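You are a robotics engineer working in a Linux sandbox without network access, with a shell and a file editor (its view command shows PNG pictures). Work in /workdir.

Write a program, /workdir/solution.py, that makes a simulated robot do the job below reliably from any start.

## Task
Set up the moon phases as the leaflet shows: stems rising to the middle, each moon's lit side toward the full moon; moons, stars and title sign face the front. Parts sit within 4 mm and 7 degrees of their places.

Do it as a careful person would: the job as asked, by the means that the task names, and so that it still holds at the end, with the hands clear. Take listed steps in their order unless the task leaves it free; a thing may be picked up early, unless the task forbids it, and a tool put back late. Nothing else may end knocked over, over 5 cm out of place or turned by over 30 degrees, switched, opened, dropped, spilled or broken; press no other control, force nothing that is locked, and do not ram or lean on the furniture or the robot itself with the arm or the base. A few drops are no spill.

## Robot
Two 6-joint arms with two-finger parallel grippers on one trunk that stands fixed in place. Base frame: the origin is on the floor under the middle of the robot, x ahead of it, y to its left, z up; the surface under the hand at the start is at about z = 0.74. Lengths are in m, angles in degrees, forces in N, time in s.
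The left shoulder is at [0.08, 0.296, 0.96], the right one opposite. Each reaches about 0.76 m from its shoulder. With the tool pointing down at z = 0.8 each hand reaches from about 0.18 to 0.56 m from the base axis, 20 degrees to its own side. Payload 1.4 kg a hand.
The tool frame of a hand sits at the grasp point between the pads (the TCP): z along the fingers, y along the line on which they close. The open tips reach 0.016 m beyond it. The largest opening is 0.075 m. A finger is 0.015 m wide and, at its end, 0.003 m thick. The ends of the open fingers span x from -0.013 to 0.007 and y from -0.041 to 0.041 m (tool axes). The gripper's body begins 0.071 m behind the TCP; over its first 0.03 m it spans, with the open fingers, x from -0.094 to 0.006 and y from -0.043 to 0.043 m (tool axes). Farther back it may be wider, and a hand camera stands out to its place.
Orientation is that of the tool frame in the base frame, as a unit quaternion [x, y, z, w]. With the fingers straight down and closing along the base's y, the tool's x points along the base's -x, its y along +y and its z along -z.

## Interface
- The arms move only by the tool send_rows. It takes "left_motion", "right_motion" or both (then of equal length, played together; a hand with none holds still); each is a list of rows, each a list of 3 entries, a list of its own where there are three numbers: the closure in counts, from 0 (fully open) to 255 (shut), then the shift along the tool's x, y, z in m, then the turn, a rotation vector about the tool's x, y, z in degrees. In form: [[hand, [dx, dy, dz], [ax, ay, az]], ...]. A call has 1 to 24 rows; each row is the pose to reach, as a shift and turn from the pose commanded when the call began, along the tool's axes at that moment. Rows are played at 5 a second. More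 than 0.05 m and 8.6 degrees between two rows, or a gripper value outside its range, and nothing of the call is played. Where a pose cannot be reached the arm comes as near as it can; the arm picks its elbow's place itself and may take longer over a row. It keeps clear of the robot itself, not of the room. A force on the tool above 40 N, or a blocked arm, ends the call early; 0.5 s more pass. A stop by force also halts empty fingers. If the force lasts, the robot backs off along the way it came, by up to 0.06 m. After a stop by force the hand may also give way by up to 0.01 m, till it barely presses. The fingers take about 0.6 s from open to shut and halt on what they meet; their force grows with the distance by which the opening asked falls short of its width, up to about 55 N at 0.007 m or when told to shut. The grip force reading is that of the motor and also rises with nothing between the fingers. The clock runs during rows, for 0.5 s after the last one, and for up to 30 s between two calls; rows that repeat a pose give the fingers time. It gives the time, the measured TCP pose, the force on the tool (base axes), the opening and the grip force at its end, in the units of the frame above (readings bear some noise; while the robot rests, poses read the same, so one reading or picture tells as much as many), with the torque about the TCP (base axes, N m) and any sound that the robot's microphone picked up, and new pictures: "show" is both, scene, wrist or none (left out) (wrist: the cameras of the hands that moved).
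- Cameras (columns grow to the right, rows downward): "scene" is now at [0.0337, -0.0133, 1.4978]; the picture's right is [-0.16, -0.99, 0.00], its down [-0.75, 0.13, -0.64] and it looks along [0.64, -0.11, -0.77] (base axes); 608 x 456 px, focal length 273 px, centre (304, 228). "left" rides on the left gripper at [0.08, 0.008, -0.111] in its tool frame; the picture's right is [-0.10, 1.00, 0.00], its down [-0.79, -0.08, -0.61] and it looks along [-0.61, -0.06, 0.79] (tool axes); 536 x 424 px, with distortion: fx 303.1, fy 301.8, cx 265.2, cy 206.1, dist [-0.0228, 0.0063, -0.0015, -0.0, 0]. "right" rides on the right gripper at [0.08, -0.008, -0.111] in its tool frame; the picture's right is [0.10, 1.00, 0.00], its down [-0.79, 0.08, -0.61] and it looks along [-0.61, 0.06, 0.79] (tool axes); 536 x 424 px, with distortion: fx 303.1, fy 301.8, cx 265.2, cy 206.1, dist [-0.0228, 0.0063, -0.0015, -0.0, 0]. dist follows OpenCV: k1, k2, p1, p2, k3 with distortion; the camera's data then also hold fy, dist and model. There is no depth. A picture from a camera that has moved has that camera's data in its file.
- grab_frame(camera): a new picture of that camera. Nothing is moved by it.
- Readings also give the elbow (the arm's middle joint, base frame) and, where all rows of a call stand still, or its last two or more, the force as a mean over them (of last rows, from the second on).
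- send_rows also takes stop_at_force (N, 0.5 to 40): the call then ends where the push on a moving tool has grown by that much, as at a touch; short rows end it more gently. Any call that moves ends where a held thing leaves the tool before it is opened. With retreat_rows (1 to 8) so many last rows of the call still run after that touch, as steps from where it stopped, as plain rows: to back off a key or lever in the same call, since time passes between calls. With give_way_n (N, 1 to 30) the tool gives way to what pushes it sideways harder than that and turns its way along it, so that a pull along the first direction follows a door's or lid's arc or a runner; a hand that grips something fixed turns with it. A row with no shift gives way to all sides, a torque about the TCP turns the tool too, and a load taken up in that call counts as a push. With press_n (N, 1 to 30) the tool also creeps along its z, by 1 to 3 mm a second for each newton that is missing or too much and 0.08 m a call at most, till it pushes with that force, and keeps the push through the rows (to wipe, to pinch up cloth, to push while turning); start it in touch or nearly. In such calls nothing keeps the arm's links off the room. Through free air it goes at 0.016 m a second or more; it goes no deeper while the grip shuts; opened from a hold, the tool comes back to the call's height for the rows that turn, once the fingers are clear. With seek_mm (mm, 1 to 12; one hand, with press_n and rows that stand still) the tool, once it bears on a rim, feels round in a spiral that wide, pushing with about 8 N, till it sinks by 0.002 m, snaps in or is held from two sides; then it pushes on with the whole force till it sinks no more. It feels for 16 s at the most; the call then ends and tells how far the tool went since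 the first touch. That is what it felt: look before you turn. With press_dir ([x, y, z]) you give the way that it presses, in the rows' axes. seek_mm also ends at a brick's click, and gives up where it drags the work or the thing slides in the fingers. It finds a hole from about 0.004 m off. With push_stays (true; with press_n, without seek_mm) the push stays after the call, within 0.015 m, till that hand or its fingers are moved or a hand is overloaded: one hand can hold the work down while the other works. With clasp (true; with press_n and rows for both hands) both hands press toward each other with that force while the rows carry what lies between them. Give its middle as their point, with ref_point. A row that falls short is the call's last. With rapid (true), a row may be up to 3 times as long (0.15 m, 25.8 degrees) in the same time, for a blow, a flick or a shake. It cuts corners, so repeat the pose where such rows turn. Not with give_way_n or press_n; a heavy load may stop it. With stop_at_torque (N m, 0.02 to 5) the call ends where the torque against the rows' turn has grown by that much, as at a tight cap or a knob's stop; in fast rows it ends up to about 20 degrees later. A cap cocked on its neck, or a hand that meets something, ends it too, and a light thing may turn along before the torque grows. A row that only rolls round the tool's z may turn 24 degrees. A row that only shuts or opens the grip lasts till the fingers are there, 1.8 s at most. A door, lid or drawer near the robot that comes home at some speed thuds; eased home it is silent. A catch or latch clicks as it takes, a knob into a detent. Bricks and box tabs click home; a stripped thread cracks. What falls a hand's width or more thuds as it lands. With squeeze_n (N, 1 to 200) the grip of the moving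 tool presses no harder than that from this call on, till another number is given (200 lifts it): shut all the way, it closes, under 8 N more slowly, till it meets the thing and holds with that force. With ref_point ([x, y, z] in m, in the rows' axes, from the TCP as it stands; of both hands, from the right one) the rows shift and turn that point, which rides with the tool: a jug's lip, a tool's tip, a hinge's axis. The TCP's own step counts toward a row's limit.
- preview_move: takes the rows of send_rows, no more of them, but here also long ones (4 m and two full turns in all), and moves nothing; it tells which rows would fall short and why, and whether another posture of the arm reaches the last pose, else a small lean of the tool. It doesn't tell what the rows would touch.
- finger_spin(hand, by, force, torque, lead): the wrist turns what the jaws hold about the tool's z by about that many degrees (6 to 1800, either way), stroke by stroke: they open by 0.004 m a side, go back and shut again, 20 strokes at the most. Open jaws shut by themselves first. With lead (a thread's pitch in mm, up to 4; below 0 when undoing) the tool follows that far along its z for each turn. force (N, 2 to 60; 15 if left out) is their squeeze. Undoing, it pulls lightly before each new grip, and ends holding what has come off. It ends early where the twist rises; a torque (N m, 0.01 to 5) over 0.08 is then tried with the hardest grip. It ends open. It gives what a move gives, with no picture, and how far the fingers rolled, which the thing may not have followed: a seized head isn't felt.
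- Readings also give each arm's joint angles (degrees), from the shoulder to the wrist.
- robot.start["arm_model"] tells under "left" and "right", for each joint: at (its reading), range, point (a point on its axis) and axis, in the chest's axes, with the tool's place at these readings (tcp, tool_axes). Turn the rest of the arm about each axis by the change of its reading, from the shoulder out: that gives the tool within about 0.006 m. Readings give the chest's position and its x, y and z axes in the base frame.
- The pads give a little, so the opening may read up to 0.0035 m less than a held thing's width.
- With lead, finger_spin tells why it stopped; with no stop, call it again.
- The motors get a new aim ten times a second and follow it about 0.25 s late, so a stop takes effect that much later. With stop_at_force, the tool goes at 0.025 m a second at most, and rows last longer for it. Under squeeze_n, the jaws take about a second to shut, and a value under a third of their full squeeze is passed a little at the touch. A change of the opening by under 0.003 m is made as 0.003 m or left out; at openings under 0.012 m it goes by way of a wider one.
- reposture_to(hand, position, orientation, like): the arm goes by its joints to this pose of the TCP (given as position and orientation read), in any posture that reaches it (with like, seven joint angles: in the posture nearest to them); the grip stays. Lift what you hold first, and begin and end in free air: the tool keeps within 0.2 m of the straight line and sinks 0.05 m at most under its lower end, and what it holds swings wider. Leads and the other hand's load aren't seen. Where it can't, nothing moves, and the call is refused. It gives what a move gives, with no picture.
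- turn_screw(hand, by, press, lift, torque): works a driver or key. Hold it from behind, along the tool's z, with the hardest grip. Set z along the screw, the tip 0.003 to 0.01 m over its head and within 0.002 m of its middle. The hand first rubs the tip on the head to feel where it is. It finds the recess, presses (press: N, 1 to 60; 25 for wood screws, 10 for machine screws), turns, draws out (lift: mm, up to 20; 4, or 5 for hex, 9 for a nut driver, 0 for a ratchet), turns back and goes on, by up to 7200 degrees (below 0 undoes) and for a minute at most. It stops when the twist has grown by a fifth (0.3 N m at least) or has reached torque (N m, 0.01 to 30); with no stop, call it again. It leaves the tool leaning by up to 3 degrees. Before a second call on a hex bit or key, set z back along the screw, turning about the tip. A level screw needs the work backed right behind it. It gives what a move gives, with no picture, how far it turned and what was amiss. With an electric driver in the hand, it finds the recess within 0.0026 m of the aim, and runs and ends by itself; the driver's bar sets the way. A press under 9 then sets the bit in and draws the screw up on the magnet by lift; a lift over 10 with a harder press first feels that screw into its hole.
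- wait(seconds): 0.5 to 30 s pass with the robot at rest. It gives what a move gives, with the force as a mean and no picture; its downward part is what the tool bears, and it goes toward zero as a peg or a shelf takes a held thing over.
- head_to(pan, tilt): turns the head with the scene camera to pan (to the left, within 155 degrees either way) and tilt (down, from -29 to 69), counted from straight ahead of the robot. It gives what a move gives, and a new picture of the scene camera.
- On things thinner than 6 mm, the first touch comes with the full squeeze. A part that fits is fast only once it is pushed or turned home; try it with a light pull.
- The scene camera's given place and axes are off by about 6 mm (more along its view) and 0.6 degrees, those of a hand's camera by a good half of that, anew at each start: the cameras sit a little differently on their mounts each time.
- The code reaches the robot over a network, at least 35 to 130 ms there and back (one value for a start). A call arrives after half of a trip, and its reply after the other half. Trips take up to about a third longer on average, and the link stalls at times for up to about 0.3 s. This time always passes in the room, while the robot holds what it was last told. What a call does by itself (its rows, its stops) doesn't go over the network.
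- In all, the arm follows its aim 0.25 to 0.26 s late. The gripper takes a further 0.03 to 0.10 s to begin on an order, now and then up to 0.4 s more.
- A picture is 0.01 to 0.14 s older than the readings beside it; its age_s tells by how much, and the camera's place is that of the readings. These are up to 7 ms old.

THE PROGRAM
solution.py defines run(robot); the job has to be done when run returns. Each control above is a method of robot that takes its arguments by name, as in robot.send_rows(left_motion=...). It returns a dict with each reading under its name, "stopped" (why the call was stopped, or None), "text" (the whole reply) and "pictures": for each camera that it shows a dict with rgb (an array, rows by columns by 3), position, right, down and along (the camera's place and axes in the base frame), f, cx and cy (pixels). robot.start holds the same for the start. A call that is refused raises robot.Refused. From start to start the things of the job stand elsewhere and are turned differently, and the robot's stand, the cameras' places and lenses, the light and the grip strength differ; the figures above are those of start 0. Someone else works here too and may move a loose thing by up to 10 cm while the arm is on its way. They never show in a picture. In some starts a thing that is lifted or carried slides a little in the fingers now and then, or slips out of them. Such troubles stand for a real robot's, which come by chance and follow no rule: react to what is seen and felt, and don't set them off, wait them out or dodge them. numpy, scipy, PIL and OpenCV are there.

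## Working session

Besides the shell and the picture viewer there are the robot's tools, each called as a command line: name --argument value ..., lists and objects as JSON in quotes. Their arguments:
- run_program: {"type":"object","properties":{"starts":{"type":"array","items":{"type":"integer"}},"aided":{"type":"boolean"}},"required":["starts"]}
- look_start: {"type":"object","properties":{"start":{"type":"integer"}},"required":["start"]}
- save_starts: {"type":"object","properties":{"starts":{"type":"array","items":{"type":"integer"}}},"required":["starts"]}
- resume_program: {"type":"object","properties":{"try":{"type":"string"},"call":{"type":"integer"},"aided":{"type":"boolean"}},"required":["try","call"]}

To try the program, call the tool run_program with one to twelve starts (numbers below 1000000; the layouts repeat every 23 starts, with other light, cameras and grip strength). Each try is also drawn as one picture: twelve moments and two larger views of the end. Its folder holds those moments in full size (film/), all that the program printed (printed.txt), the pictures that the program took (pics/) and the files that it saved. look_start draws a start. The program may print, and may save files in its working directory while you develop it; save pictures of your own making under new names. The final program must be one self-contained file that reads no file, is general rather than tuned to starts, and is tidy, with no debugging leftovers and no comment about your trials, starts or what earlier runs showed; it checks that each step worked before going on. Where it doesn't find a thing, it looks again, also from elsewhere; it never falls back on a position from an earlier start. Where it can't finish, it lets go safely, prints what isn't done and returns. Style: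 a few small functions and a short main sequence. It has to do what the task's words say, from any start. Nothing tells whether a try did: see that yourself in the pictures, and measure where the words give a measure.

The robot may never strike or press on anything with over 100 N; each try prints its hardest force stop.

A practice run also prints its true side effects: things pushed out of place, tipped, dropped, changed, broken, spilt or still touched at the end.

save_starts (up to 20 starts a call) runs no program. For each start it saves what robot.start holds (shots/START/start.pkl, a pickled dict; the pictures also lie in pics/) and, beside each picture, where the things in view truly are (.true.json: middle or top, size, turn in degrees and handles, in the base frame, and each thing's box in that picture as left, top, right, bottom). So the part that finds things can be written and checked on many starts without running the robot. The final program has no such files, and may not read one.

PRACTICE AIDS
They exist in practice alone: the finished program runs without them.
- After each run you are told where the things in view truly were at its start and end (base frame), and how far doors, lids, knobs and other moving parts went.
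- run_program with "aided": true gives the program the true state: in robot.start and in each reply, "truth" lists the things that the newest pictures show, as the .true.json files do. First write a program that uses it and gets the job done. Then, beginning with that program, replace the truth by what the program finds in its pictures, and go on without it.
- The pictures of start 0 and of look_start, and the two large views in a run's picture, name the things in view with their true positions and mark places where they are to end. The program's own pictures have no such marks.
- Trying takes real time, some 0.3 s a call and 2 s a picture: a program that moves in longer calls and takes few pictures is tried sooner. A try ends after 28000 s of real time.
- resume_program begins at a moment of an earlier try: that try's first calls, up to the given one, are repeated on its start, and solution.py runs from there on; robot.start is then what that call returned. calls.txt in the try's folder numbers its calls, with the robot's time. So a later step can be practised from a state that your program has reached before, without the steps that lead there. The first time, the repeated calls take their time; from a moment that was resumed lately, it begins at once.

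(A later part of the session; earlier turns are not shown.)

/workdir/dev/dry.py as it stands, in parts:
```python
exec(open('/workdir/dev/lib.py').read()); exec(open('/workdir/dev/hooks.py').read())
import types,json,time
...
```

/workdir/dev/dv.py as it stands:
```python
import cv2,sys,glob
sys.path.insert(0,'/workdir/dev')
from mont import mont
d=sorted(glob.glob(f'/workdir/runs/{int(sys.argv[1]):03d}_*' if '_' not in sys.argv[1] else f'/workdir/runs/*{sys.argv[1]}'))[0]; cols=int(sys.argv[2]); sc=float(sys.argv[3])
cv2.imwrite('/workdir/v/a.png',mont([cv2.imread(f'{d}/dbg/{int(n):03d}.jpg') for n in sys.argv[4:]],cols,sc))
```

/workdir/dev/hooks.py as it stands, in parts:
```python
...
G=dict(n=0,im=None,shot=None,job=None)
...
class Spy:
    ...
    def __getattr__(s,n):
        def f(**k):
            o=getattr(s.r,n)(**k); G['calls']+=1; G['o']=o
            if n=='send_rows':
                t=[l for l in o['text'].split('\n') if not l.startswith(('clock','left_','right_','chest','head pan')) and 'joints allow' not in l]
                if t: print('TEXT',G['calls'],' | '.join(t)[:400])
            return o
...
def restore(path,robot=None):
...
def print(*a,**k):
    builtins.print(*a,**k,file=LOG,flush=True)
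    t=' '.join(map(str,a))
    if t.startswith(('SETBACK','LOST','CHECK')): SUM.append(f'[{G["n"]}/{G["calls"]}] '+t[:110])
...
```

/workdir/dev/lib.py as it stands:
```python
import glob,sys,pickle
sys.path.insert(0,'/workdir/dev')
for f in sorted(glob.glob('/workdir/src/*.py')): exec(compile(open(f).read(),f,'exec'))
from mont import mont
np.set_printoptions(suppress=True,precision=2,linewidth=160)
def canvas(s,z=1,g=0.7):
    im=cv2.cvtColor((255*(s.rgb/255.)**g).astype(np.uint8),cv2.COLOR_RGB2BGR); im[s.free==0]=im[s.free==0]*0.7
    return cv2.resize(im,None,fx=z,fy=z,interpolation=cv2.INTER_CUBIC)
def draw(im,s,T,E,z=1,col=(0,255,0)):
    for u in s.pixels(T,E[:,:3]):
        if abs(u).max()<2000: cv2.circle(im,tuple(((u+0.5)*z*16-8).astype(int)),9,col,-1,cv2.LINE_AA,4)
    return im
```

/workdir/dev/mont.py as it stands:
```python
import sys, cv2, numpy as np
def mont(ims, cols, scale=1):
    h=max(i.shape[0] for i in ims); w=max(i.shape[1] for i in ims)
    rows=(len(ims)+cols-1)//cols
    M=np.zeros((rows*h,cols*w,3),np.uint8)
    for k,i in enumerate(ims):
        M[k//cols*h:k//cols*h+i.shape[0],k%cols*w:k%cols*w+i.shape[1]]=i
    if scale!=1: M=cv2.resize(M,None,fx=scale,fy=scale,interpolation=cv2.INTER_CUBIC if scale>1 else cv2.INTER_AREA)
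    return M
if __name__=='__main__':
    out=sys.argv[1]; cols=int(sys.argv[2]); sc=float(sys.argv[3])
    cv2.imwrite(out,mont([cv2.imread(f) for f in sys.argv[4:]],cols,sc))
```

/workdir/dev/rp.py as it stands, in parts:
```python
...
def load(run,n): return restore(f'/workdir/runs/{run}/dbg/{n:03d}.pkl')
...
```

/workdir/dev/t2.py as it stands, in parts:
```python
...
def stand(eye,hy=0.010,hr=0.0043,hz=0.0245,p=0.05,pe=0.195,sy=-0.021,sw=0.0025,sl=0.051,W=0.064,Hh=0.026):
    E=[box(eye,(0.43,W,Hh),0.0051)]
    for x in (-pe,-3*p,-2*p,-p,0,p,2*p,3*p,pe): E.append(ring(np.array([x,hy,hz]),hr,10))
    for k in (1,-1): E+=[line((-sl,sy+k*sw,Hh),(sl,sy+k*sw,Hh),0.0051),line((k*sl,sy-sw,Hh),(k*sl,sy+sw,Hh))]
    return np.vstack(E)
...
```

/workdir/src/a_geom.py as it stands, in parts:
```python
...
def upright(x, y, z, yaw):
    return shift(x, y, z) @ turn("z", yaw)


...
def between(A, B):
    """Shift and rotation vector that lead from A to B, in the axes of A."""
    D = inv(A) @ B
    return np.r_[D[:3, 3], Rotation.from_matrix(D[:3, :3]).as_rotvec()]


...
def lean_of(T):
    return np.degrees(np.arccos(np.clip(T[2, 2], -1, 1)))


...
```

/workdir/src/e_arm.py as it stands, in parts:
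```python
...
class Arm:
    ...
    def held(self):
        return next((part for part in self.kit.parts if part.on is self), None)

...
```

View /workdir/v/a.png

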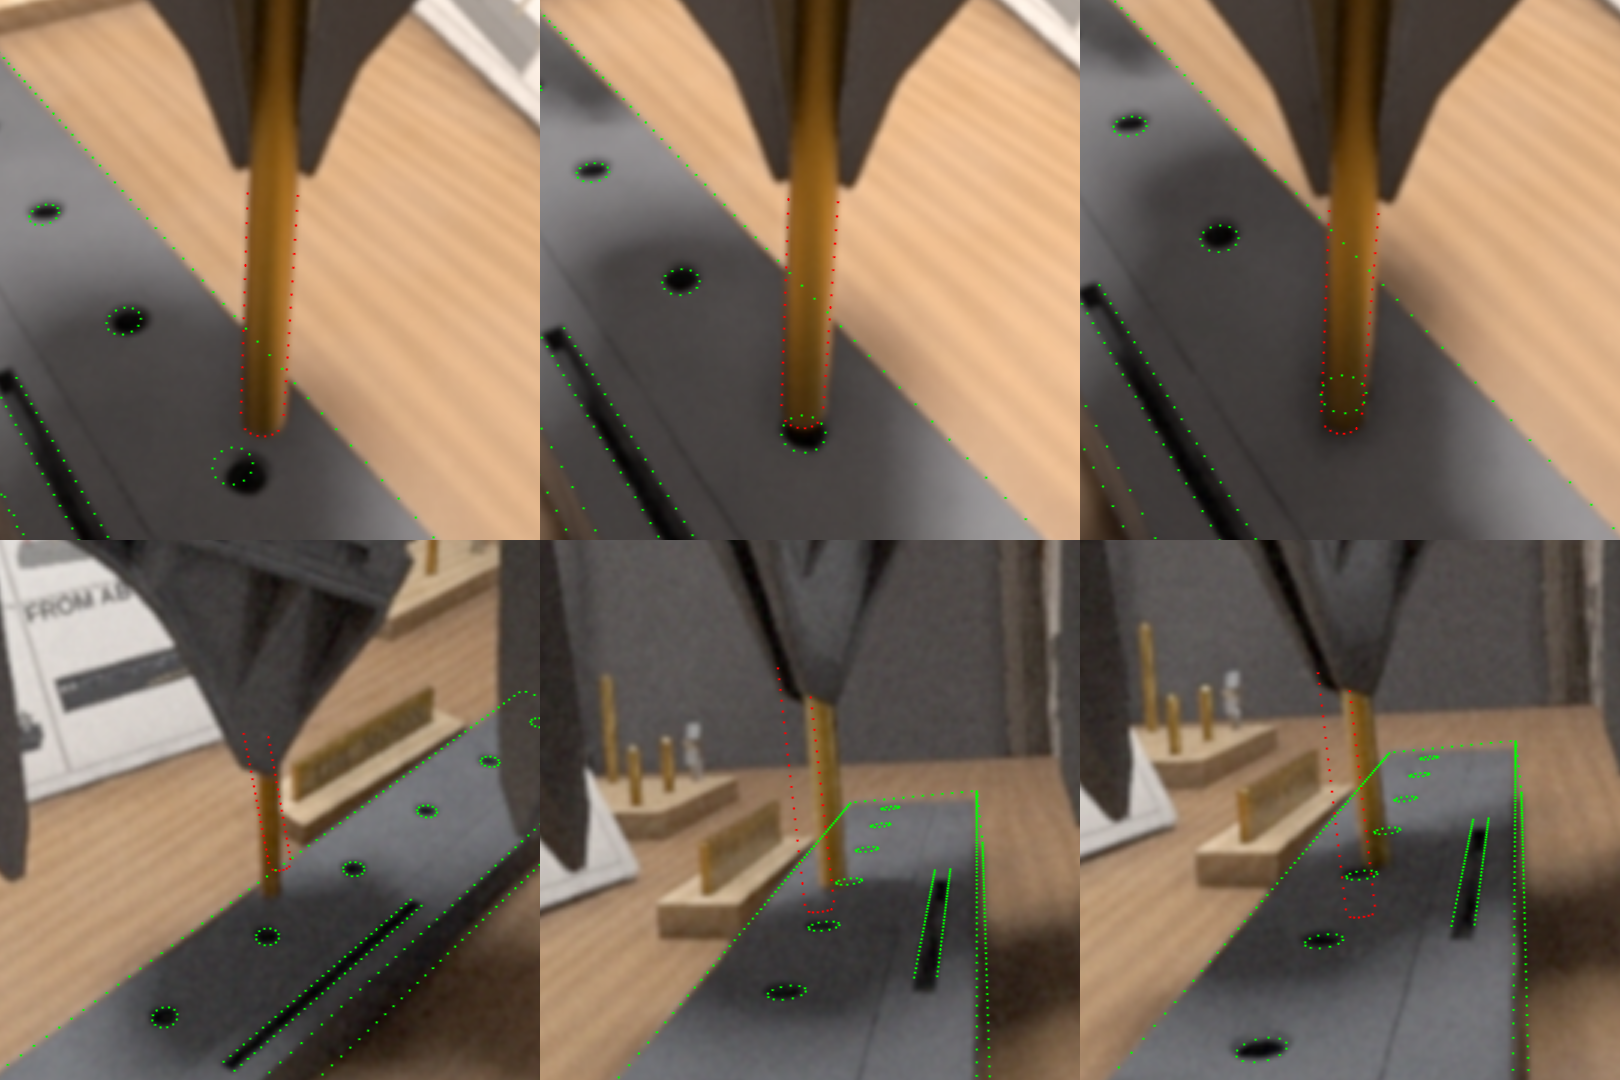

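```bash
cd /workdir; sed -n 1,140p runs/029_start17/dbg/log.txt | cut -c1-150; cat dev/t20.py
```

```text
True
  [2] l moon rack q 0.91 [-11.3  10.4   0.6   0.8   0.1  -3.5]
True
  [4] r stem rack q 0.87 [-10.5   7.2  -4.1   1.1   3.5  -0.4]
  [5] l moon rack q 0.69 [-0.2 -2.3 -1.5 -0.  -0.1  0.2]
  [6] l moon rack q 0.68 [ 0.5  1.3  1.3 -0.1  0.  -0.3]
  [7] l moon rack q 0.67 [-0.3  0.2  0.5 -0.1 -0.1  0.1]
route 7 9.414753014737549 [0.28 0.09] -95.75879961963454 [0.31 0.02] -90.75879961963454
  [8] l stand q 0.90 [-1.9 -2.1 -2.5  0.6  0.5  0.6]
  [9] l stand q 0.85 [-1.4 -0.5  0.1  0.   0.2  0.3]
  [9] l grasp [ 2.3  2.6 27.1  0.  -0.1 -0.3]
  [10] l stand q 0.83 [ 0.1  0.   0.4 -0.  -0.2 -0.1]
  [10] l grasp [ 0.1 -1.5  1.   0.2  0.3  0.2]
  [11] l stand q 0.83 [ 1.1  1.1 -0.1  0.1  0.2 -0.2]
  [11] l grasp [-1.5 -0.7 -0.5 -0.1 -0.1  0.2]
   opening 0.064
  [12] l stand q 0.85 [-0.2 -0.2 -0.   0.  -0.3  0.1]
  [12] l in hand [-1.6  0.  -0.8 -0.1 -0.1  0.2]
   slide [11.54 -3.21  0.05] [0. 0. 0.]
SETBACK the left arm was stopped: stopped in row 6 (left hand): the held thing left the tool; the commanded pose is now the measured one
route 6 3.7476470268579574 [0.28 0.07] -92.74083590429186 [0.31 0.01] -92.74083590429186
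  [13] l stand q 0.87 [ 0.4 -0.3 -0.5 -0.1  0.  -0. ]
  [14] l stand q 0.89 [-0.4 -0.1  0.  -0.1  0.1 -0.1]
  [14] l grasp [-1.2 -0.1 27.6  0.4 -0.1  0.5]
  [15] l stand q 0.83 [ 0.3  0.6  0.5 -0.1 -0.3  0. ]
  [15] l grasp [-0.2  0.4  0.1 -0.1  0.1 -0. ]
   opening 0.064
  [16] l stand q 0.82 [ 0.   0.  -0.1  0.   0.2  0.1]
  [16] l in hand [ 0.1  0.  -0.2  0.1  0.1 -0.1]
   slide [ 5.57 -2.76  0.3 ] [0. 0. 0.]
   slide [ 5.73 -5.75 -0.86] [ 3.34 -1.66  0.18]
   slide [  6.5  -15.74  -1.54] [ 6.78 -5.11 -0.34]
   slide [-0.43 -7.23  0.14] [ 10.68 -14.55  -1.26]
   slide [-0.24 -7.3   0.29] [ 10.42 -18.89  -1.18]
   slide [-0.37 -2.97  0.28] [ 10.28 -23.27  -1.01]
route 1 0.0 [0.31 0.02] -92.69535772421416 [0.31 0.02] -92.69535772421416
116 mm stem right 0.008 tilt 25 [-0.    0.    0.08] 90 1.746240877597369
  [17] r stem rack q 0.88 [-0.9  0.5  0.5 -0.1  0.3 -0.1]
  [18] r stem rack q 0.82 [ 0.3  1.1 -0.5  0.1 -0.  -0.1]
  [18] r grasp [-3.5 -4.8 24.4 -0.1  0.2  0.6]
  [19] r stem rack q 0.82 [ 0.1  1.9 -0.2 -0.1 -0.  -0.1]
  [19] r grasp [-2.3 -3.1  2.2 -0.   1.3  0.5]
  [20] r stem rack q 0.83 [-0.4 -0.3 -0.1 -0.1 -0.   0. ]
  [20] r grasp [-1.6  0.6 -1.4  0.1  0.3  0.1]
   opening 0.007
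  [21] r stem rack q 0.79 [ 0.1  0.1 -0.1  0.1 -0.1  0. ]
  [21] r in hand [-1.5  0.3 -2.3  0.1 -0.2  0.2]
   place 140 1.291093443235468
  [22] r stand q 0.71 [12.8 -6.   6.  -4.7  5.7  2.3]
  [23] r stand q 0.76 [ 2.5 -2.5  0.6 -1.   1.4  0.6]
  [24] l stand q 0.86 [-2.2 -1.6  0.7 -0.7 -0.3  0. ]
  [24] r hand [0.31 0.98 0.78] 44.0 [ 3.  -2.8 -1.2 -0.   0.  -0. ]
  [24] r held [-0.8  0.1 -0.5  0.1 -1.4 -0.1]
  [24] r align [-6.7 -9.3 22.1  6.4  6.1  0. ]
SETBACK the right arm was stopped: out of reach
   tight way left -0.011 clear 0.016 at 0.0 fix in park
   place 140 1.2915651915399322
  [25] r stand q 0.88 [-15.9   9.   -0.8   4.7  -6.3  -1.3]
  [26] r stand q 0.83 [-0.7 -0.  -1.   0.2 -0.6 -0.2]
  [27] l stand q 0.75 [-1.4 -2.2 -2.5 -1.3 -1.1  2.2]
  [27] r hand [0.38 0.92 0.82] 47.0 [ 0.6 -0.3 -0.4  0.1 -0.1 -0.1]
  [27] r held [-0.3  0.1 -0.6 -0.1 -2.8  0. ]
  [27] r align [  7.7  11.   23.1  -4.9 -10.8  -0.6]
  [28] r stand q 0.85 [ 0.6  2.9 -1.6  1.   0.1 -0.6]
  [29] l stand q 0.69 [-0.8 -0.7 -1.  -0.1 -0.1  0.3]
  [29] r hand [0.39 0.62 0.86] 46.0 [-0.5  0.4  0.2  0.   0.1  0. ]
  [29] r held [-1.  -0.1  0.2 -0.3 -0.6  0.1]
  [29] r align [ 6.2  0.7 -0.3 -0.8 -0.8 -0. ]
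  [30] r stand q 0.85 [ 0.2  0.1 -0.   0.1 -0.  -0.1]
  [31] l stand q 0.73 [-0.4 -0.2 -0.5  0.1 -0.   0. ]
  [31] r hand [0.25 0.7  0.85] 47.0 [-0.  0.  0.  0. -0. -0.]
  [31] r held [ 0.4 -0.   0.2  0.1  0.7 -0. ]
  [31] r align [-1.1 -0.6  1.2 -0.2  0.6  0.1]
  [32] r stand q 0.86 [0.1 0.2 0.3 0.1 0.  0.1]
  [33] l stand q 0.69 [-0.6  0.3  0.3  0.   0.2 -0.1]
  [33] r hand [0.21 0.7  0.86] 47.0 [-0.1  0.1  0.3  0.  -0.1 -0. ]
  [33] r held [ 0.   0.   1.1 -0.1 -0.5  0. ]
  [33] r align [ 1.1  0.5  0.9  0.2 -0.7 -0.1]
  [34] r stand q 0.85 [ 0.4 -1.4  0.2 -0.1 -0.   0.1]
  [35] l stand q 0.70 [-0.4  0.  -0.1 -0.1 -0.1  0.1]
  [35] r hand [0.37 0.71 0.86] 48.0 [ 0.2  0.   0.1  0.  -0.1 -0. ]
  [35] r held [ 0.4 -0.1  0.7 -0.2 -0.8  0.1]
  [35] r align [-0.1 -1.1 -1.7  0.2 -0.9 -0.2]
  [35] r sink 0.0000 [-0.8  0.1  2.6  0.1  0.  -0. ]
  [35] r sink -0.0006 [-0.7  0.  -0.5 -0.   0.1  0.1]
  [35] r sink 0.0004 [ 0.2 -0.1 -1.9 -0.   0.1 -0. ]
  [35] r sink 0.0003 [-0.2  0.2 -4.6  0.  -0.1  0.1]
  [35] r sink 0.0017 [ 0.1  0.2 -7.2  0.2 -0.   0.1]
  [35] r sink 0.0054 [ 0.2  0.2 -7.5  0.2 -0.   0.1]
  [35] r sink 0.0091 [ 0.5  0.6 -7.7  0.3 -0.1  0.3]
  [35] r sink 0.0127 [ 0.6  0.5 -8.2  0.3 -0.1  0.3]
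  [36] r stand q 0.87 [-0.5  0.  -0.2 -0.1  0.2 -0.1]
  [37] l stand q 0.71 [-0.2 -0.4 -0.4  0.1  0.   0. ]
  [37] r hand [0.32 0.75 0.88] 49.0 [ 0.3  0.1  0.1  0.1 -0.2 -0.1]
  [37] r held [ 0.8  0.   0.7  0.1 -1.5 -0. ]
  [37] r align [ 1.   1.1  8.4  0.3 -1.7  0.3]
  [38] r stand q 0.84 [0.2 1.  0.3 0.2 0.1 0.1]
  [39] l stand q 0.70 [-0.2  0.1  0.  -0.   0.1  0. ]
  [39] r hand [0.41 0.67 0.85] 49.0 [ 0.1  0.1  0.3  0.  -0.1 -0. ]
  [39] r held [ 0.2  0.   1.6 -0.2 -0.7  0.1]
  [39] r align [ 2.6  0.5 -1.1 -0.2 -1.  -0.2]
  [40] r stand q 0.84 [-0.   0.1  0.2 -0.1  0.1  0. ]
  [41] l stand q 0.70 [ 0.2 -0.   0.1  0.3 -0.  -0.2]
  [41] r hand [0.53 0.73 0.85] 50.0 [ 0.2  0.  -0.   0.1 -0.1 -0. ]
  [41] r held [ 0.4 -0.  -0.  -0.1 -1.1  0. ]
  [41] r align [ 0.2  0.3 -1.3 -0.2 -0.9  0.1]
  [41] r sink 0.0000 [ 0.2  0.3  1.7 -0.2 -0.9  0.1]
  [41] r sink 0.0008 [ 0.   0.6  0.1 -0.2 -0.9  0.1]
  [41] r sink 0.0006 [-0.7  0.1 -2.7 -0.2 -0.9  0.1]
  [41] r sink 0.0002 [-0.6 -0.2 -7.1 -0.1 -0.8  0.1]
  [41] r sink 0.0001 [ -0.1   0.4 -11.2  -0.1  -0.8   0.1]
  [41] r sink 0.0038 [  0.1   0.3 -11.4  -0.   -0.9   0.1]
  [41] r sink 0.0074 [  1.2   0.1 -11.9   0.   -1.    0.1]
  [41] r sink 0.0113 [  1.2   0.2 -12.    0.1  -1.1   0.1]
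  [41] r sink 0.0150 [  1.3   0.2 -12.3   0.1  -1.1   0.3]
  [42] r stand q 0.84 [ 0.6  0.6  0.7 -0.1 -0.1  0. ]
  [43] l stand q 0.69 [-0.4 -0.1 -0.1 -0.1 -0.1  0.1]
  [43] r hand [0.53 0.62 0.85] 30.0 [-0.1 -0.   0.  -0.   0.   0. ]
  [43] r held [-1.1 -0.   0.2 -0.1 -0.7  0. ]
  [43] r seated [  4.2   0.3 -11.3   0.3  -1.8   0.3]
  [44] r stand q 0.71 [ 0.  -3.2  0.2  0.2  0.2 -0. ]
  [45] l stand q 0.61 [-0.   0.3  0.2 -0.   0.2 -0.1]
SETBACK the 116 mm stem is not where it was
94 mm stem right 0.008 tilt 15 [-0.    0.    0.07] 80 1.8063906001435936
  [46] r stem rack q 0.85 [23.5  7.9  1.7 -0.6 -0.5  0.4]
  [47] r stem rack q 0.85 [ 2.3  2.  -0.6 -0.3 -0.1 -0.3]
  [47] r grasp [ 4.3 -5.9 29.5  1.7  0.9 -0.5]
  [48] r stem rack q 0.82 [ 1.3 -0.4 -0.5 -0.   0.1  0. ]
  [48] r grasp [-3.2  0.5 -4.4 -0.1 -0.7  0.1]
  [49] r stem rack q 0.85 [-0.   0.3  0.   0.1 -0.1 -0.2]
  [49] r grasp [ 0.5 -0.6  0.8  0.1  0.2  0.1]
   opening 0.0068
  [50] r stem rack q 0.81 [-0.1 -0.2  0.   0.  -0.1  0. ]
  [50] r in hand [ 0.1 -0.3  0.3  0.3  0.5  0.1]
   place 130 1.2791415491508742
  [51] r stand q 0.67 [-6.5 -2.3 -6.8  2.3 -2.6 -0.9]
  [52] r stand q 0.73 [ 3.2 -1.5  6.1 -1.6  3.3  0.8]
  [53] l stand q 0.74 [ 0.1  1.1 -3.3 -1.2 -0.8  0.3]
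  [53] r hand [0.47 0.57 0.73] 43.0 [-0.1 -0.2 -0.1 -0.1  0.1  0. ]
  [53] r held [ 0.6 -0.2  0.4  0.4  0.7 -0.1]
import pickle,numpy as np,sys
X,Y,A,res=pickle.load(open('/workdir/v/reach.pkl','rb'))
for names in sys.argv[1:]:
    v=np.min([res[n] for n in names.split(',')],0); print(names); print('     '+'|'.join(f'{a:^21}' for a in A))
    for i in range(len(X))[::-1]: print('%.2f '%X[i]+'|'.join(''.join('%3d'%max(-1,round(t*10)) for t in v[a,i,::-1]) for a in range(len(A))))
```

```bash
cd /workdir; python dev/dv.py 029_start17 2 0.8 22 25 27 33
```

```text
(no output)
```

View /workdir/v/a.png

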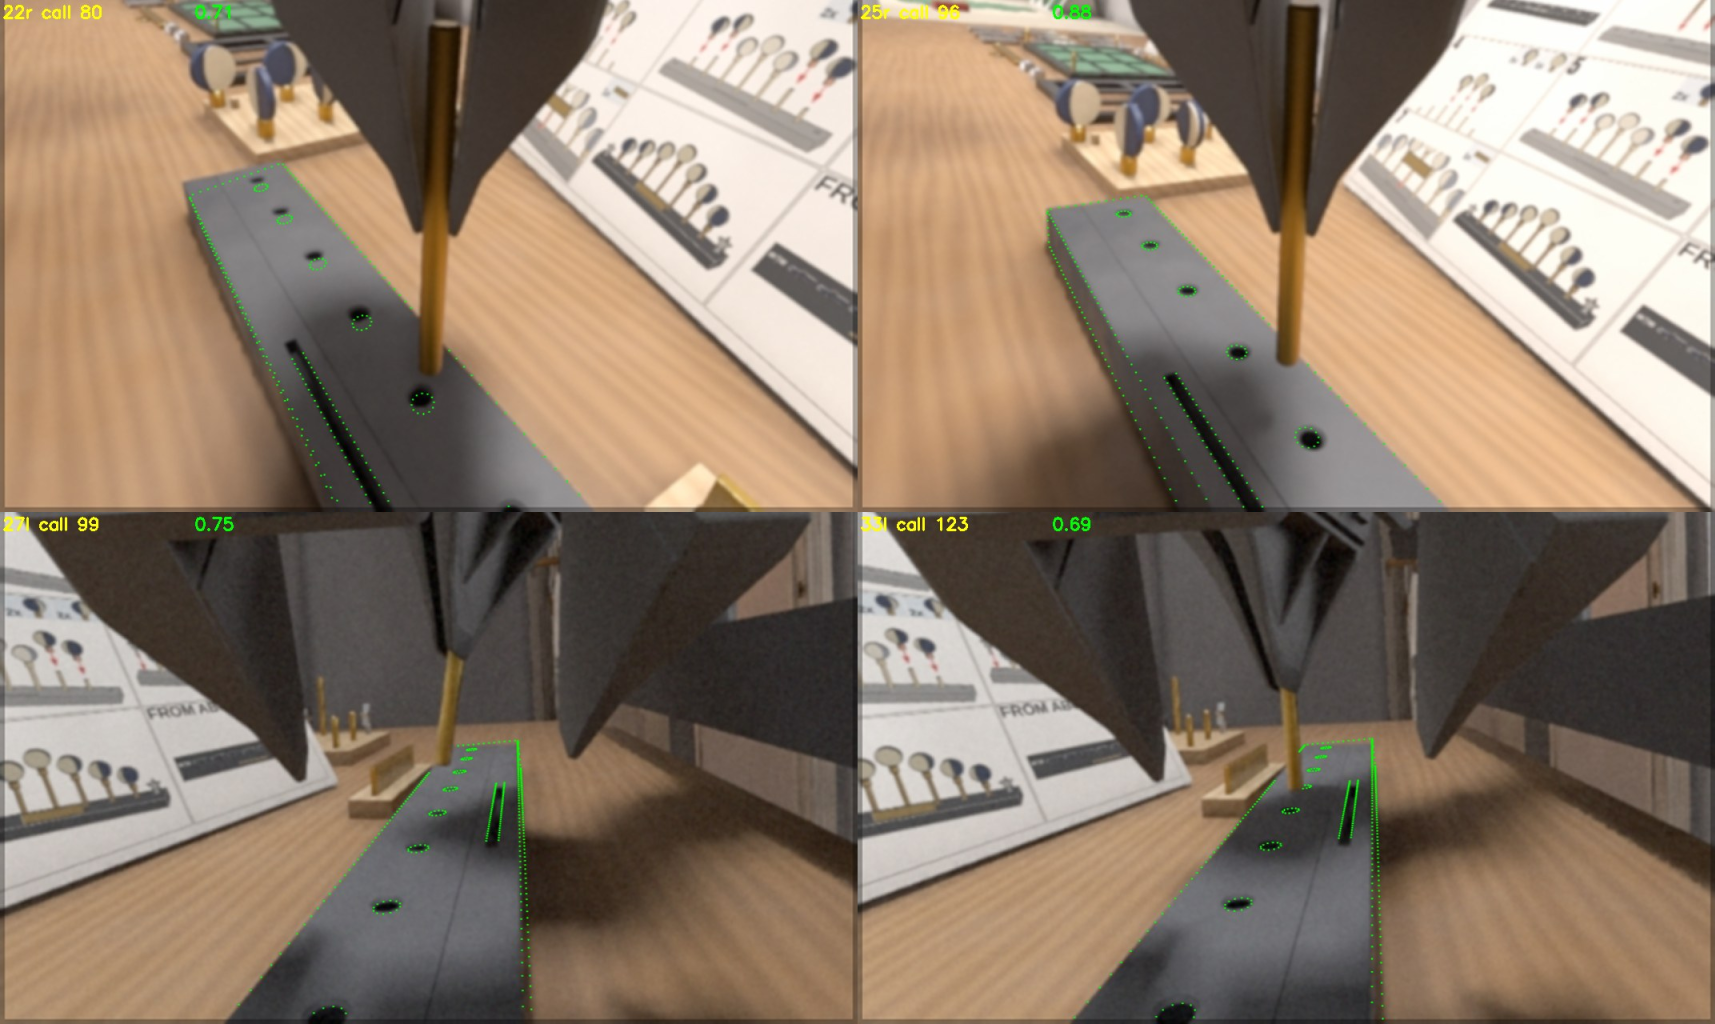

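```bash
cd /workdir; python - <<'E'
import glob,re
for f in sorted(glob.glob('runs/02[4-9]*/dbg/log.txt')):
    L=open(f).read().split('\n'); part=''
    out=[]
    for i,l in enumerate(L):
        if re.match(r'(\d+ mm stem|\w+ moon|star|title)',l): part=l[:6]
        if 'seated' in l:
            v=[float(x) for x in l.split('[')[-1].strip(']').split()]
            h=L[i-2].split('hand')[1].split(']')[0].strip(' [').split()[0]
            sk=[x for x in L[i-8:i] if 'sink' in x][-1]
            z=float(sk.split('[')[-1].strip(']').split()[2])
            out.append(f'{part.strip()}:{(v[0]**2+v[1]**2)**.5:.1f}/{-z:.0f}>{-v[2]:.0f}/{h}')
    print(f[5:16],' '.join(out))
E
```

```text
024_start2/ star r:1.0/14>13/0.83 star r:1.0/15>16/0.57
025_start2/ 
026_start2/ 
027_start2/ 
028_start1/ 116 mm:0.8/16>15/1. 94 mm:0.7/17>19/0.62 94 mm:0.4/17>17/0.86 72 mm:1.2/16>16/0.5 72 mm:1.4/18>18/0.84 50 mm:0.8/14>14/0.31 50 mm:1.3/18>18/0.19 full m:0.8/12>12/0.7 gibbou:0.5/11>10/0.81 gibbou:1.7/12>12/0.87 half m:1.0/12>12/0.94 half m:1.1/11>11/0.96 cresce:0.7/12>12/0.8 cresce:1.5/12>12/0.75 star r:0.8/17>17/0.62 star r:0.3/18>17/0.75
028_start11 116 mm:0.8/16>15/0.77 94 mm:0.5/17>18/0.81 94 mm:0.2/17>18/0.86 72 mm:1.5/18>18/0.38 72 mm:0.9/18>18/1. 50 mm:1.1/14>13/0.12 50 mm:0.7/16>16/0.12 full m:0.3/12>12/0.85 gibbou:0.4/12>12/0.9 gibbou:2.6/12>12/0.86 half m:1.8/11>12/0.88 half m:0.7/12>12/0.85 cresce:1.3/12>12/0.67 cresce:0.6/11>11/0.75 star r:0.9/16>16/0.59 star r:0.8/17>18/0.68
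028_start14 116 mm:0.3/18>18/0.97 94 mm:1.2/18>18/0.75 94 mm:0.3/16>16/0.62 72 mm:0.9/18>18/0.85 72 mm:1.0/18>19/0.73 50 mm:0.9/17>18/0.19 50 mm:0.3/17>18/0.06 full m:0.4/12>12/0.73 gibbou:1.2/12>12/0.75 gibbou:0.2/11>12/0.82 half m:0.9/11>12/0.63 half m:2.5/11>10/0.77 cresce:0.5/11>11/0.77 cresce:0.9/12>12/0.65 star r:0.9/18>18/0.83 star r:0.5/19>18/0.77
028_start15 116 mm:0.6/16>16/0.53 94 mm:1.9/16>18/0.69 94 mm:0.4/18>18/0.61 72 mm:1.6/16>17/0.5 72 mm:0.6/16>17/0.31 50 mm:0.7/17>18/0.12 50 mm:0.8/16>16/0.12 full m:0.7/11>11/0.73 gibbou:1.4/11>11/0.81 gibbou:0.9/12>12/0.81 half m:0.6/11>12/0.89 half m:0.6/12>12/0.92 cresce:0.8/12>12/0.74 cresce:0.2/11>11/0.9 star r:1.4/12>11/0.56 star r:0.9/17>18/0.52
028_start4/ 116 mm:0.1/18>19/0.92 94 mm:0.5/17>18/0.62 94 mm:0.6/17>18/0.5 72 mm:0.3/16>17/0.44 72 mm:0.3/16>18/0.89 50 mm:1.0/15>15/0.19 50 mm:1.2/17>17/0.19 full m:0.7/12>12/0.67 gibbou:1.4/12>11/0.8 gibbou:1.0/12>12/0.82 half m:0.9/12>12/0.97 half m:1.3/12>12/0.78 cresce:1.3/12>11/0.75 cresce:0.4/11>12/0.7 star r:0.4/17>18/0.77 star r:1.1/16>17/0.79
028_start6/ 116 mm:0.9/19>19/1. 94 mm:1.3/18>19/0.88 94 mm:1.1/16>17/0.83 72 mm:0.4/17>17/0.94 72 mm:0.6/17>18/0.9 50 mm:1.1/16>16/0.12 50 mm:1.9/16>16/0.69 full m:0.4/12>12/0.6 gibbou:0.7/11>11/0.87
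029_start12 116 mm:0.9/18>18/0.92 94 mm:1.1/17>19/0.5 94 mm:0.4/18>17/1. 72 mm:0.4/17>17/0.38 72 mm:1.1/18>18/0.31 50 mm:1.0/14>14/0.16 50 mm:1.2/14>13/0.06 full m:1.0/12>12/0.92 gibbou:1.4/12>12/0.9 gibbou:0.7/11>11/0.85 half m:1.9/12>12/0.91 half m:0.4/12>12/0.95 cresce:0.4/11>10/0.86 cresce:0.9/12>11/0.89 star r:0.6/18>18/0.74 star r:0.4/18>17/0.71
029_start14 116 mm:1.1/18>18/0.97 94 mm:1.0/17>18/0.56 94 mm:0.1/17>18/0.94 72 mm:0.5/17>17/0.31 72 mm:0.3/18>18/0.95 50 mm:1.2/16>16/0.38 50 mm:0.2/17>18/0.31 full m:1.1/11>12/0.36 gibbou:1.6/12>13/0.63 gibbou:0.4/12>12/0.75 half m:0.2/11>11/0.86
029_start17 116 mm:4.2/12>11/0.53 94 mm:6.1/18>18/0.88 94 mm:2.4/17>18/0.72 94 mm:2.8/13>11/0.62 72 mm:1.3/18>18/0.19 72 mm:0.7/17>17/0.95 50 mm:0.2/16>15/0.12 50 mm:0.6/13>12/0.06
029_start22 116 mm:1.3/18>16/0.96 94 mm:1.2/18>18/0.56 94 mm:0.6/16>18/0.76 72 mm:0.6/17>17/0.76 72 mm:1.3/18>18/0.78 50 mm:1.1/16>14/0.31 50 mm:0.4/17>18/0.19 full m:0.2/12>12/0.85
029_start4/ 116 mm:0.8/18>20/0.81 94 mm:0.5/16>17/0.69 94 mm:0.6/17>17/0.61 72 mm:0.8/16>16/1. 72 mm:0.5/19>19/0.56 50 mm:0.9/15>15/0.2 50 mm:0.5/16>17/0.19 full m:0.9/12>11/0.9 gibbou:1.8/13>12/0.78 gibbou:0.3/12>11/0.84 half m:1.5/11>11/0.89 half m:1.0/11>11/1. cresce:0.7/11>11/0.66 cresce:0.8/12>12/0.83 star r:1.3/16>14/0.7
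029_start6/ 116 mm:1.3/17>17/0.96 94 mm:0.9/18>18/0.75 94 mm:1.0/16>16/0.9 72 mm:0.4/17>17/0.44 72 mm:0.9/17>16/0.88 50 mm:1.2/15>14/0.31 50 mm:0.9/18>16/0.25 full m:0.4/11>11/0.61 gibbou:1.1/12>13/0.84 gibbou:1.3/12>12/0.86 half m:0.5/11>11/0.95 half m:0.4/12>12/1. half m:0.7/12>12/0.99 half m:0.7/12>12/0.95
```

```bash
cd /workdir; sed -n 140,215p runs/029_start17/dbg/log.txt | grep -v sink | cut -c1-150; cat > /tmp/m.py <<'E'
exec(open('/workdir/dev/rp.py').read())
for run in sorted(glob.glob('/workdir/runs/02[89]*')):
    r=os.path.basename(run)
    a,b=load(r,1),load(r,8)
    print(r,*[np.r_[between(x.mount,y.mount)[:3]*1000,np.degrees(between(x.mount,y.mount)[3:])].round(1) for x,y in zip(a.arms,b.arms)], *[np.r_[y.error[:6],y.error[6:]*1000].round(1) for y in b.arms])
E
python /tmp/m.py; python dev/dv.py 029_start17 2 0.8 3 21 53 57
```

```text
  [53] r held [ 0.6 -0.2  0.4  0.4  0.7 -0.1]
  [53] r align [-9.3 -1.7 18.8 -0.7  0.7 -0.6]
  [54] r stand q 0.74 [-0.3 -1.   0.3 -0.2  0.2 -0. ]
  [55] l stand q 0.76 [ 0.4  0.4  0.6  0.5  0.3 -0.3]
  [55] r hand [0.64 0.73 0.74] 42.0 [ 0.2 -0.3 -0.4 -0.   0.1  0. ]
  [55] r held [ 1.5  0.1  5.4  0.3 -1.4 -0.1]
  [55] r align [-0.4 -1.  -5.2 -0.2 -1.3 -0.1]
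  [56] r stand q 0.71 [-0.2  1.2 -0.2  0.1 -0.  -0. ]
  [57] l stand q 0.75 [ 0.1  0.2  0.   0.2  0.1 -0.1]
  [57] r hand [0.69 0.54 0.72] 46.0 [-0.2  0.8  0.9  0.1 -0.4 -0.1]
  [57] r held [ 1.3 -0.1  1.2 -0.2 -0.2  0. ]
  [57] r align [ 0.8  1.5 -3.3 -0.  -0.9  0.1]
  [58] r stand q 0.72 [-0.  -0.6  0.4  0.1  0.2  0.1]
  [59] l stand q 0.79 [-0.4 -0.3 -0.5 -0.1 -0.1  0.2]
  [59] r hand [0.72 0.7  0.73] 47.0 [ 0.5 -0.3 -0.1  0.  -0.1 -0. ]
  [59] r held [ 1.7 -0.   6.   0.3 -0.6 -0.1]
  [59] r align [ 0.  -1.1 -5.  -0.3 -0.6 -0.2]
  [60] r stand q 0.73 [ 0.3  0.8 -0.6 -0.1  0.2 -0. ]
  [61] l stand q 0.77 [-0.6  0.  -0.2 -0.2 -0.1  0.1]
  [61] r hand [0.64 0.52 0.73] 51.0 [ 0.2 -0.1 -0.1  0.  -0.1 -0. ]
  [61] r held [ 0.6 -0.1 -0.5 -0.2  0.4  0.1]
  [61] r align [-1.1  0.9 -0.1  0.2  0.5  0.1]
  [62] r stand q 0.75 [ 0.6 -0.5  0.1 -0.1 -0.1  0.1]
  [63] l stand q 0.80 [ 0.1  0.1 -0.   0.3  0.1 -0.1]
  [63] r hand [0.88 0.77 0.74] 32.0 [-0.2  0.4  0.3  0.  -0.1 -0. ]
  [63] r held [-1.  -0.1  0.1 -0.2 -2.2  0. ]
  [63] r seated [  6.1   0.1 -18.5   0.2  -2.5  -0. ]
  [64] r stand q 0.72 [ 0.4 -0.5  0.5  0.   0.4  0.2]
  [65] l stand q 0.75 [-0.2 -0.  -0.3 -0.1 -0.1  0.1]
  [65] r hand [0.43 0.48 0.71] 51.0 [ 0.4 -0.4 -0.5  0.  -0.  -0. ]
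  [65] r held [ 0.7 -0.  -1.1 -0.   1.6  0. ]
  [65] r align [ 1.5  0.2 11.7  0.4 -0.8 -0.4]
  [66] r stand q 0.74 [-0.6  0.5 -0.3  0.  -0.2 -0.2]
  [67] l stand q 0.78 [-0.4 -0.4 -0.3 -0.   0.   0. ]
  [67] r hand [0.56 0.49 0.73] 50.0 [-0.   0.2  0.2  0.  -0.1 -0. ]
  [67] r held [ 0.4 -0.1  1.1 -0.2  0.7  0.1]
  [67] r align [-1.   0.3 -0.5  0.1  0.3  0.1]
  [68] r stand q 0.74 [ 0.   0.3  0.2 -0.   0.  -0. ]
  [69] l stand q 0.78 [-0.2  0.2  0.1  0.   0.  -0. ]
  [69] r hand [0.54 0.53 0.73] 51.0 [ 0.3 -0.3 -0.  -0.  -0.1 -0. ]
  [69] r held [ 0.3 -0.1  0.4 -0.1 -0.6  0. ]
  [69] r align [ 0.7 -0.  -0.4 -0.  -0.5  0.1]
  [70] r stand q 0.74 [ 0.4  0.3 -0.5 -0.   0.   0.1]
  [71] l stand q 0.78 [-0.1  0.1 -0.  -0.  -0.   0. ]
  [71] r hand [0.72 0.84 0.74] 32.0 [-0.5  0.4  0.2  0.   0.1  0. ]
  [71] r held [-0.8  0.   0.7  0.1 -0.3 -0. ]
  [71] r seated [  2.4   0.4 -18.5  -0.   -0.6   0.1]
  [72] r stand q 0.64 [-0.6 -0.1  0.2  0.4 -0.5 -0.1]
  [73] l stand q 0.66 [ 0.2 -0.4 -0.4  0.1 -0.   0.1]
SETBACK the 94 mm stem is not where it was
   tight way left -0.005 clear 0.011 at 1.0 fix in park
94 mm stem right 0.008 tilt 25 [-0.    0.    0.09] 80 1.7174578374869707
  [74] r stem rack q 0.96 [-2.1 -5.5  0.8 -0.6 -0.1  0.3]
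  [75] r stem rack q 0.95 [-0.4  0.3 -0.6 -0.1 -0.2 -0.1]
  [75] r grasp [-2.1 -2.  28.2  1.3  0.2 -0.7]
  [76] r stem rack q 0.92 [ 0.8 -0.3 -0.  -0.  -0.3  0.1]
  [76] r grasp [ 0.1  1.  -0.5  0.   0.5 -0.4]
   opening 0.0066
  [77] r stem rack q 0.88 [-0.2  1.4  0.   0.2  0.4 -0.1]
  [77] r in hand [ 0.3 -0.4 -0.1 -0.5  1.2 -0.3]
   place 150 1.2910273925072462
028_start1 [-0.8  0.3 -2.7 -0.1 -0.   0. ] [-1.1 -1.6  2.7  0.  -0.   0.1] [-0.8 -0.4  0.1 -1.5 -0.8 -0.5 -1.5  5.5 -1. ] [ 0.3  0.1  0.1  0.6 -1.4 -0.5  1.7 -0.1  0.5]
028_start11 [ 0.   0.4 -1.9  0.   0.1 -0.1] [ 0.3  0.8 -0.8 -0.1 -0.  -0.2] [ 1.9  0.7 -0.4  0.9  0.4 -0.9 -5.1 -8.1  1.2] [ 0.8  0.   0.2  0.8  2.  -2.3  0.4  3.2  0.7]
028_start14 [-2.7 -1.6 -0.4 -0.1  0.1  0.1] [ 0.6 -0.  -2.9 -0.  -0.   0. ] [ 0.2 -0.5  0.9  0.9 -0.   3.2 13.3 -5.3  1.4] [-0.9 -1.  -0.1 -1.8  0.1  3.7 -7.9 -3.3 -1.3]
028_start15 [-0.1 -3.7 -5.8 -0.   0.  -0.1] [ 1.7 -0.  -2.7  0.  -0.  -0.1] [ 0.1 -0.4  0.2 -2.1  2.2  1.5 -4.5 -3.8  0.9] [-0.2  0.   0.2  0.4  2.4  0.3  2.3  1.6  0.1]
028_start4 [-2.1 -1.7  1.   0.1  0.  -0. ] [-1.5 -0.7 -6.4 -0.  -0.   0.1] [-0.2 -0.1  0.2 -0.1 -0.3 -0.   5.7 -1.2  0.6] [ 0.1 -0.2 -0.3 -1.3  0.7  1.2 -4.9  1.3 -0.8]
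028_start6 [ 1.6 -1.   1.7 -0.   0.1 -0. ] [-1.  -3.  -5.4 -0.1 -0.  -0.1] [ 1.2  1.6 -1.9 -0.8 -0.9  0.6 -7.1 -9.   2.6] [-0.1 -0.1 -0.6 -1.6  0.6 -0.3 -1.2 -0.7 -0.9]
029_start12 [-0.5 -0.3  0.9 -0.   0.   0. ] [ 0.2  2.5  4.2 -0.1  0.1  0.3] [-0.5 -0.7 -0.4 -1.4 -1.  -0.4  0.1  0.2 -1.9] [-0.3 -0.6 -0.1 -1.5 -0.7 -1.  -3.2 -1.6 -1.3]
029_start14 [-2.7 -1.6 -0.5 -0.1  0.1  0.1] [ 0.6 -0.  -2.9 -0.  -0.   0.1] [ 0.  -0.7  1.3  0.8  0.   3.  14.6 -2.6  1.3] [-0.9 -1.  -0.1 -1.9  0.1  3.7 -7.9 -2.2 -1.4]
029_start17 [ 2.2  3.8  7.  -0.   0.1 -0.1] [ 1.9 -2.1  5.8 -0.   0.1  0.1] [ 1.2 -0.3  0.3  0.2  0.8 -2.3 -5.9 -1.8  0.2] [ 0.3  0.4  0.5  2.7  1.2 -0.1  6.9 -1.1  2. ]
029_start22 [  2.2  -2.1 -12.9  -0.    0.   -0.1] [ 1.9 -3.2  3.5 -0.   0.   0.1] [ 1.   0.2 -0.2  0.6  3.   2.2 -8.3  3.3  1. ] [ 0.2  1.4  0.2  3.9  0.2 -1.   9.  -5.8  3.2]
029_start4 [-2.  -1.8  1.   0.  -0.  -0. ] [-1.5 -0.8 -6.2 -0.  -0.   0.1] [ 0.2  0.  -0.   0.1 -0.3  0.2  6.4 -3.7  0.4] [ 0.1 -0.2 -0.3 -1.3  0.7  1.3 -4.3  1.5 -0.8]
029_start6 [ 1.6 -1.1  1.7 -0.1  0.  -0.1] [-1.  -3.  -5.4 -0.1 -0.  -0.1] [-0.3  0.1 -0.3 -0.5 -1.3 -0.8  1.3 -0.4  0.7] [-0.1 -0.1 -0.5 -1.7  0.5 -0.3 -0.9 -0.2 -1.1]
```

View /workdir/v/a.png

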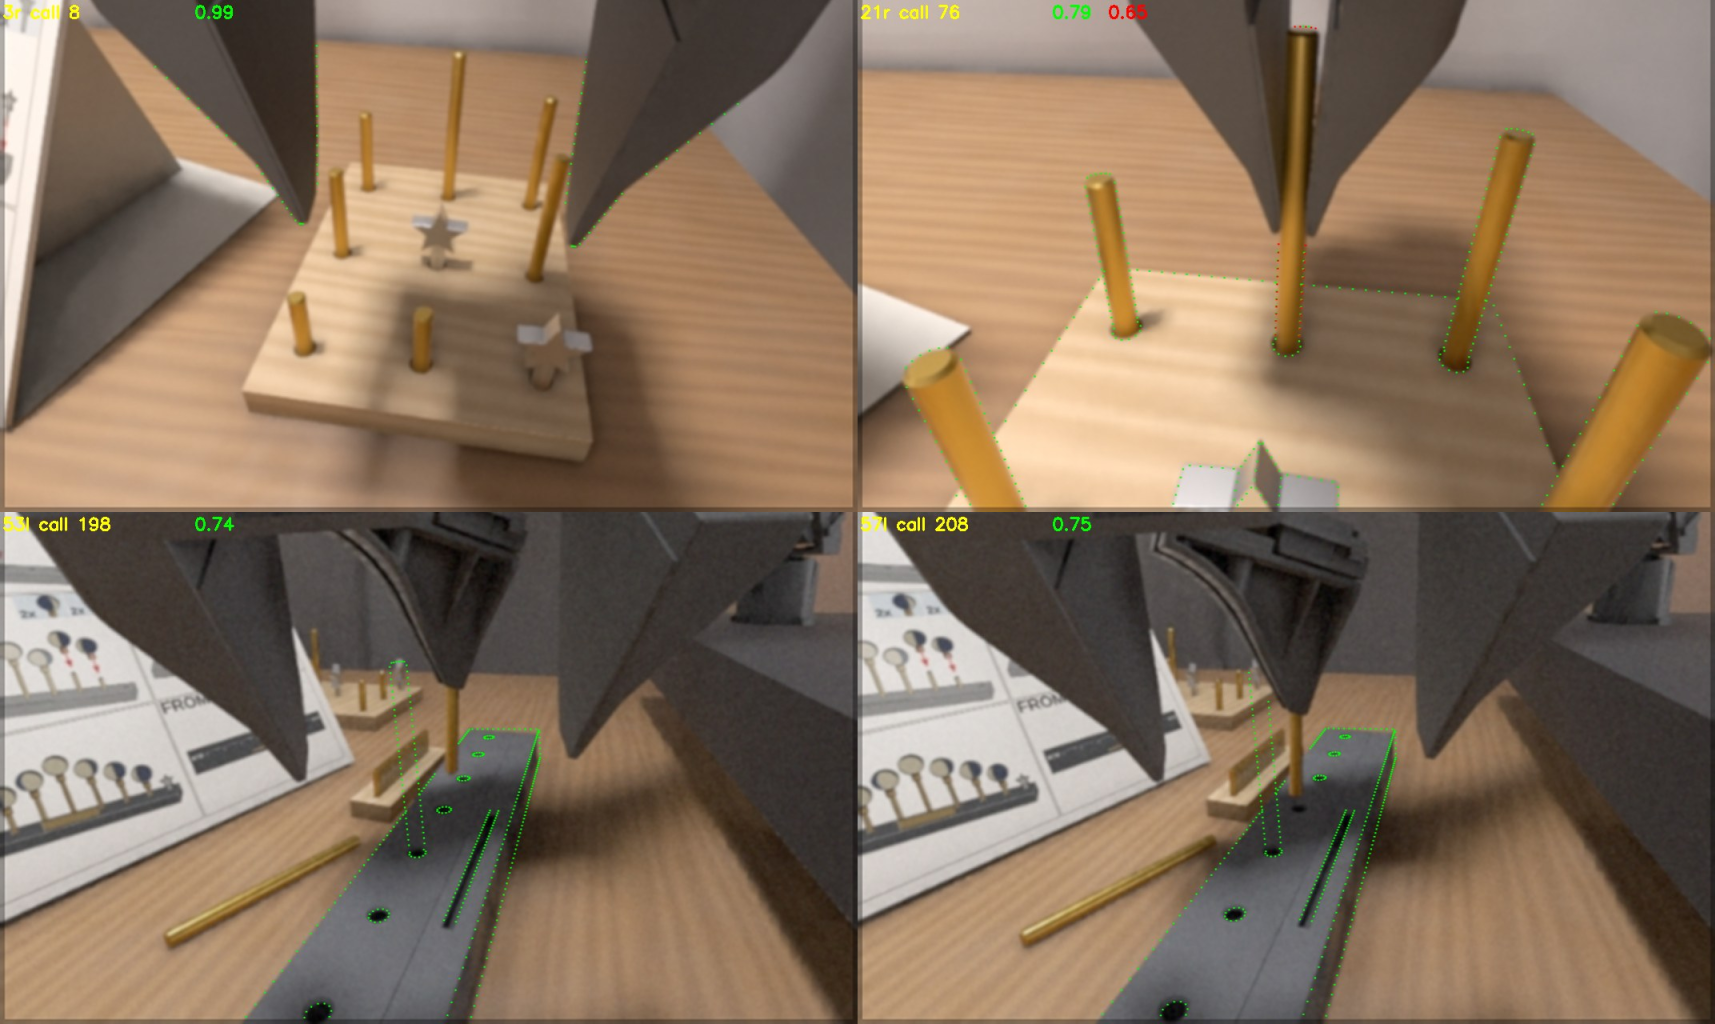

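```bash
cd /workdir; python - <<'E'
s=open('dev/hooks.py').read()
s=s.replace("G['calls']+=1; G['o']=o\n","G['calls']+=1; G['o']=o\n            if n=='grab_frame' and o.get('truth'): G['truth'][k['camera']]=o['truth']\n")
s+='''
def true_error(kit,p):
    seen=sum(G['truth'].values(),[]) if G.get('truth') else []
    st=[t for t in seen if t['name']=='slate stand']
    key={Stem:'stem',Moon:p.name,Star:'star',Sign:'sign'}[type(p)]
    c=[t for t in seen if key in t['name'] and 'rack' not in t['name']]
    if not st or not c: return ''
    S=upright(*st[0]['centre'][:2],TABLE,st[0]['yaw'])
    mid={Stem:lambda:p.length/2,Moon:lambda:0.0295,Star:lambda:0.028,Sign:lambda:0.014}[type(p)]()
    mine=put(inv(kit.stand.pose)@p.pose,[0,0,mid]); t=min(c,key=lambda t:norm(put(inv(S),t['centre'])-mine))
    return f"TRUE {p.name} {((put(inv(S),t['centre'])-mine)*1000).round(1)} tilt {t['tilt']} vs {lean_of(p.pose):.1f}"
_measure_held=measure_held
def measure_held(arm,*a,**k):
    r=_measure_held(arm,*a,**k); t=true_error(arm.kit,arm.held)
    if t: print('     ',t)
    return r
'''
open('dev/hooks.py','w').write(s)
E
ls runs/029_start17/dbg/c*.pkl
cat > solution.py <<'E'
exec(open('/workdir/dev/lib.py').read()); exec(open('/workdir/dev/hooks.py').read())
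def run(robot):
    job=restore('/workdir/runs/029_start17/dbg/057.pkl',Spy(robot)); print=builtins.print
    for c in ('left','right'):
        o=job.robot.grab_frame(camera=c)
    print([ (t['name'],t['centre'],t['yaw'],t['tilt']) for t in o['truth'] if 'stem' in t['name'] or 'stand' in t['name']])
    print(true_error(job.kit,job.arms[1].held)); print(job.kit.stand.pose, job.arms[1].held.pose)
E
```

```text
runs/029_start17/dbg/c179.pkl
runs/029_start17/dbg/c264.pkl
runs/029_start17/dbg/c351.pkl
runs/029_start17/dbg/c393.pkl
runs/029_start17/dbg/c435.pkl
runs/029_start17/dbg/c491.pkl
runs/029_start17/dbg/c537.pkl
runs/029_start17/dbg/c65.pkl
```

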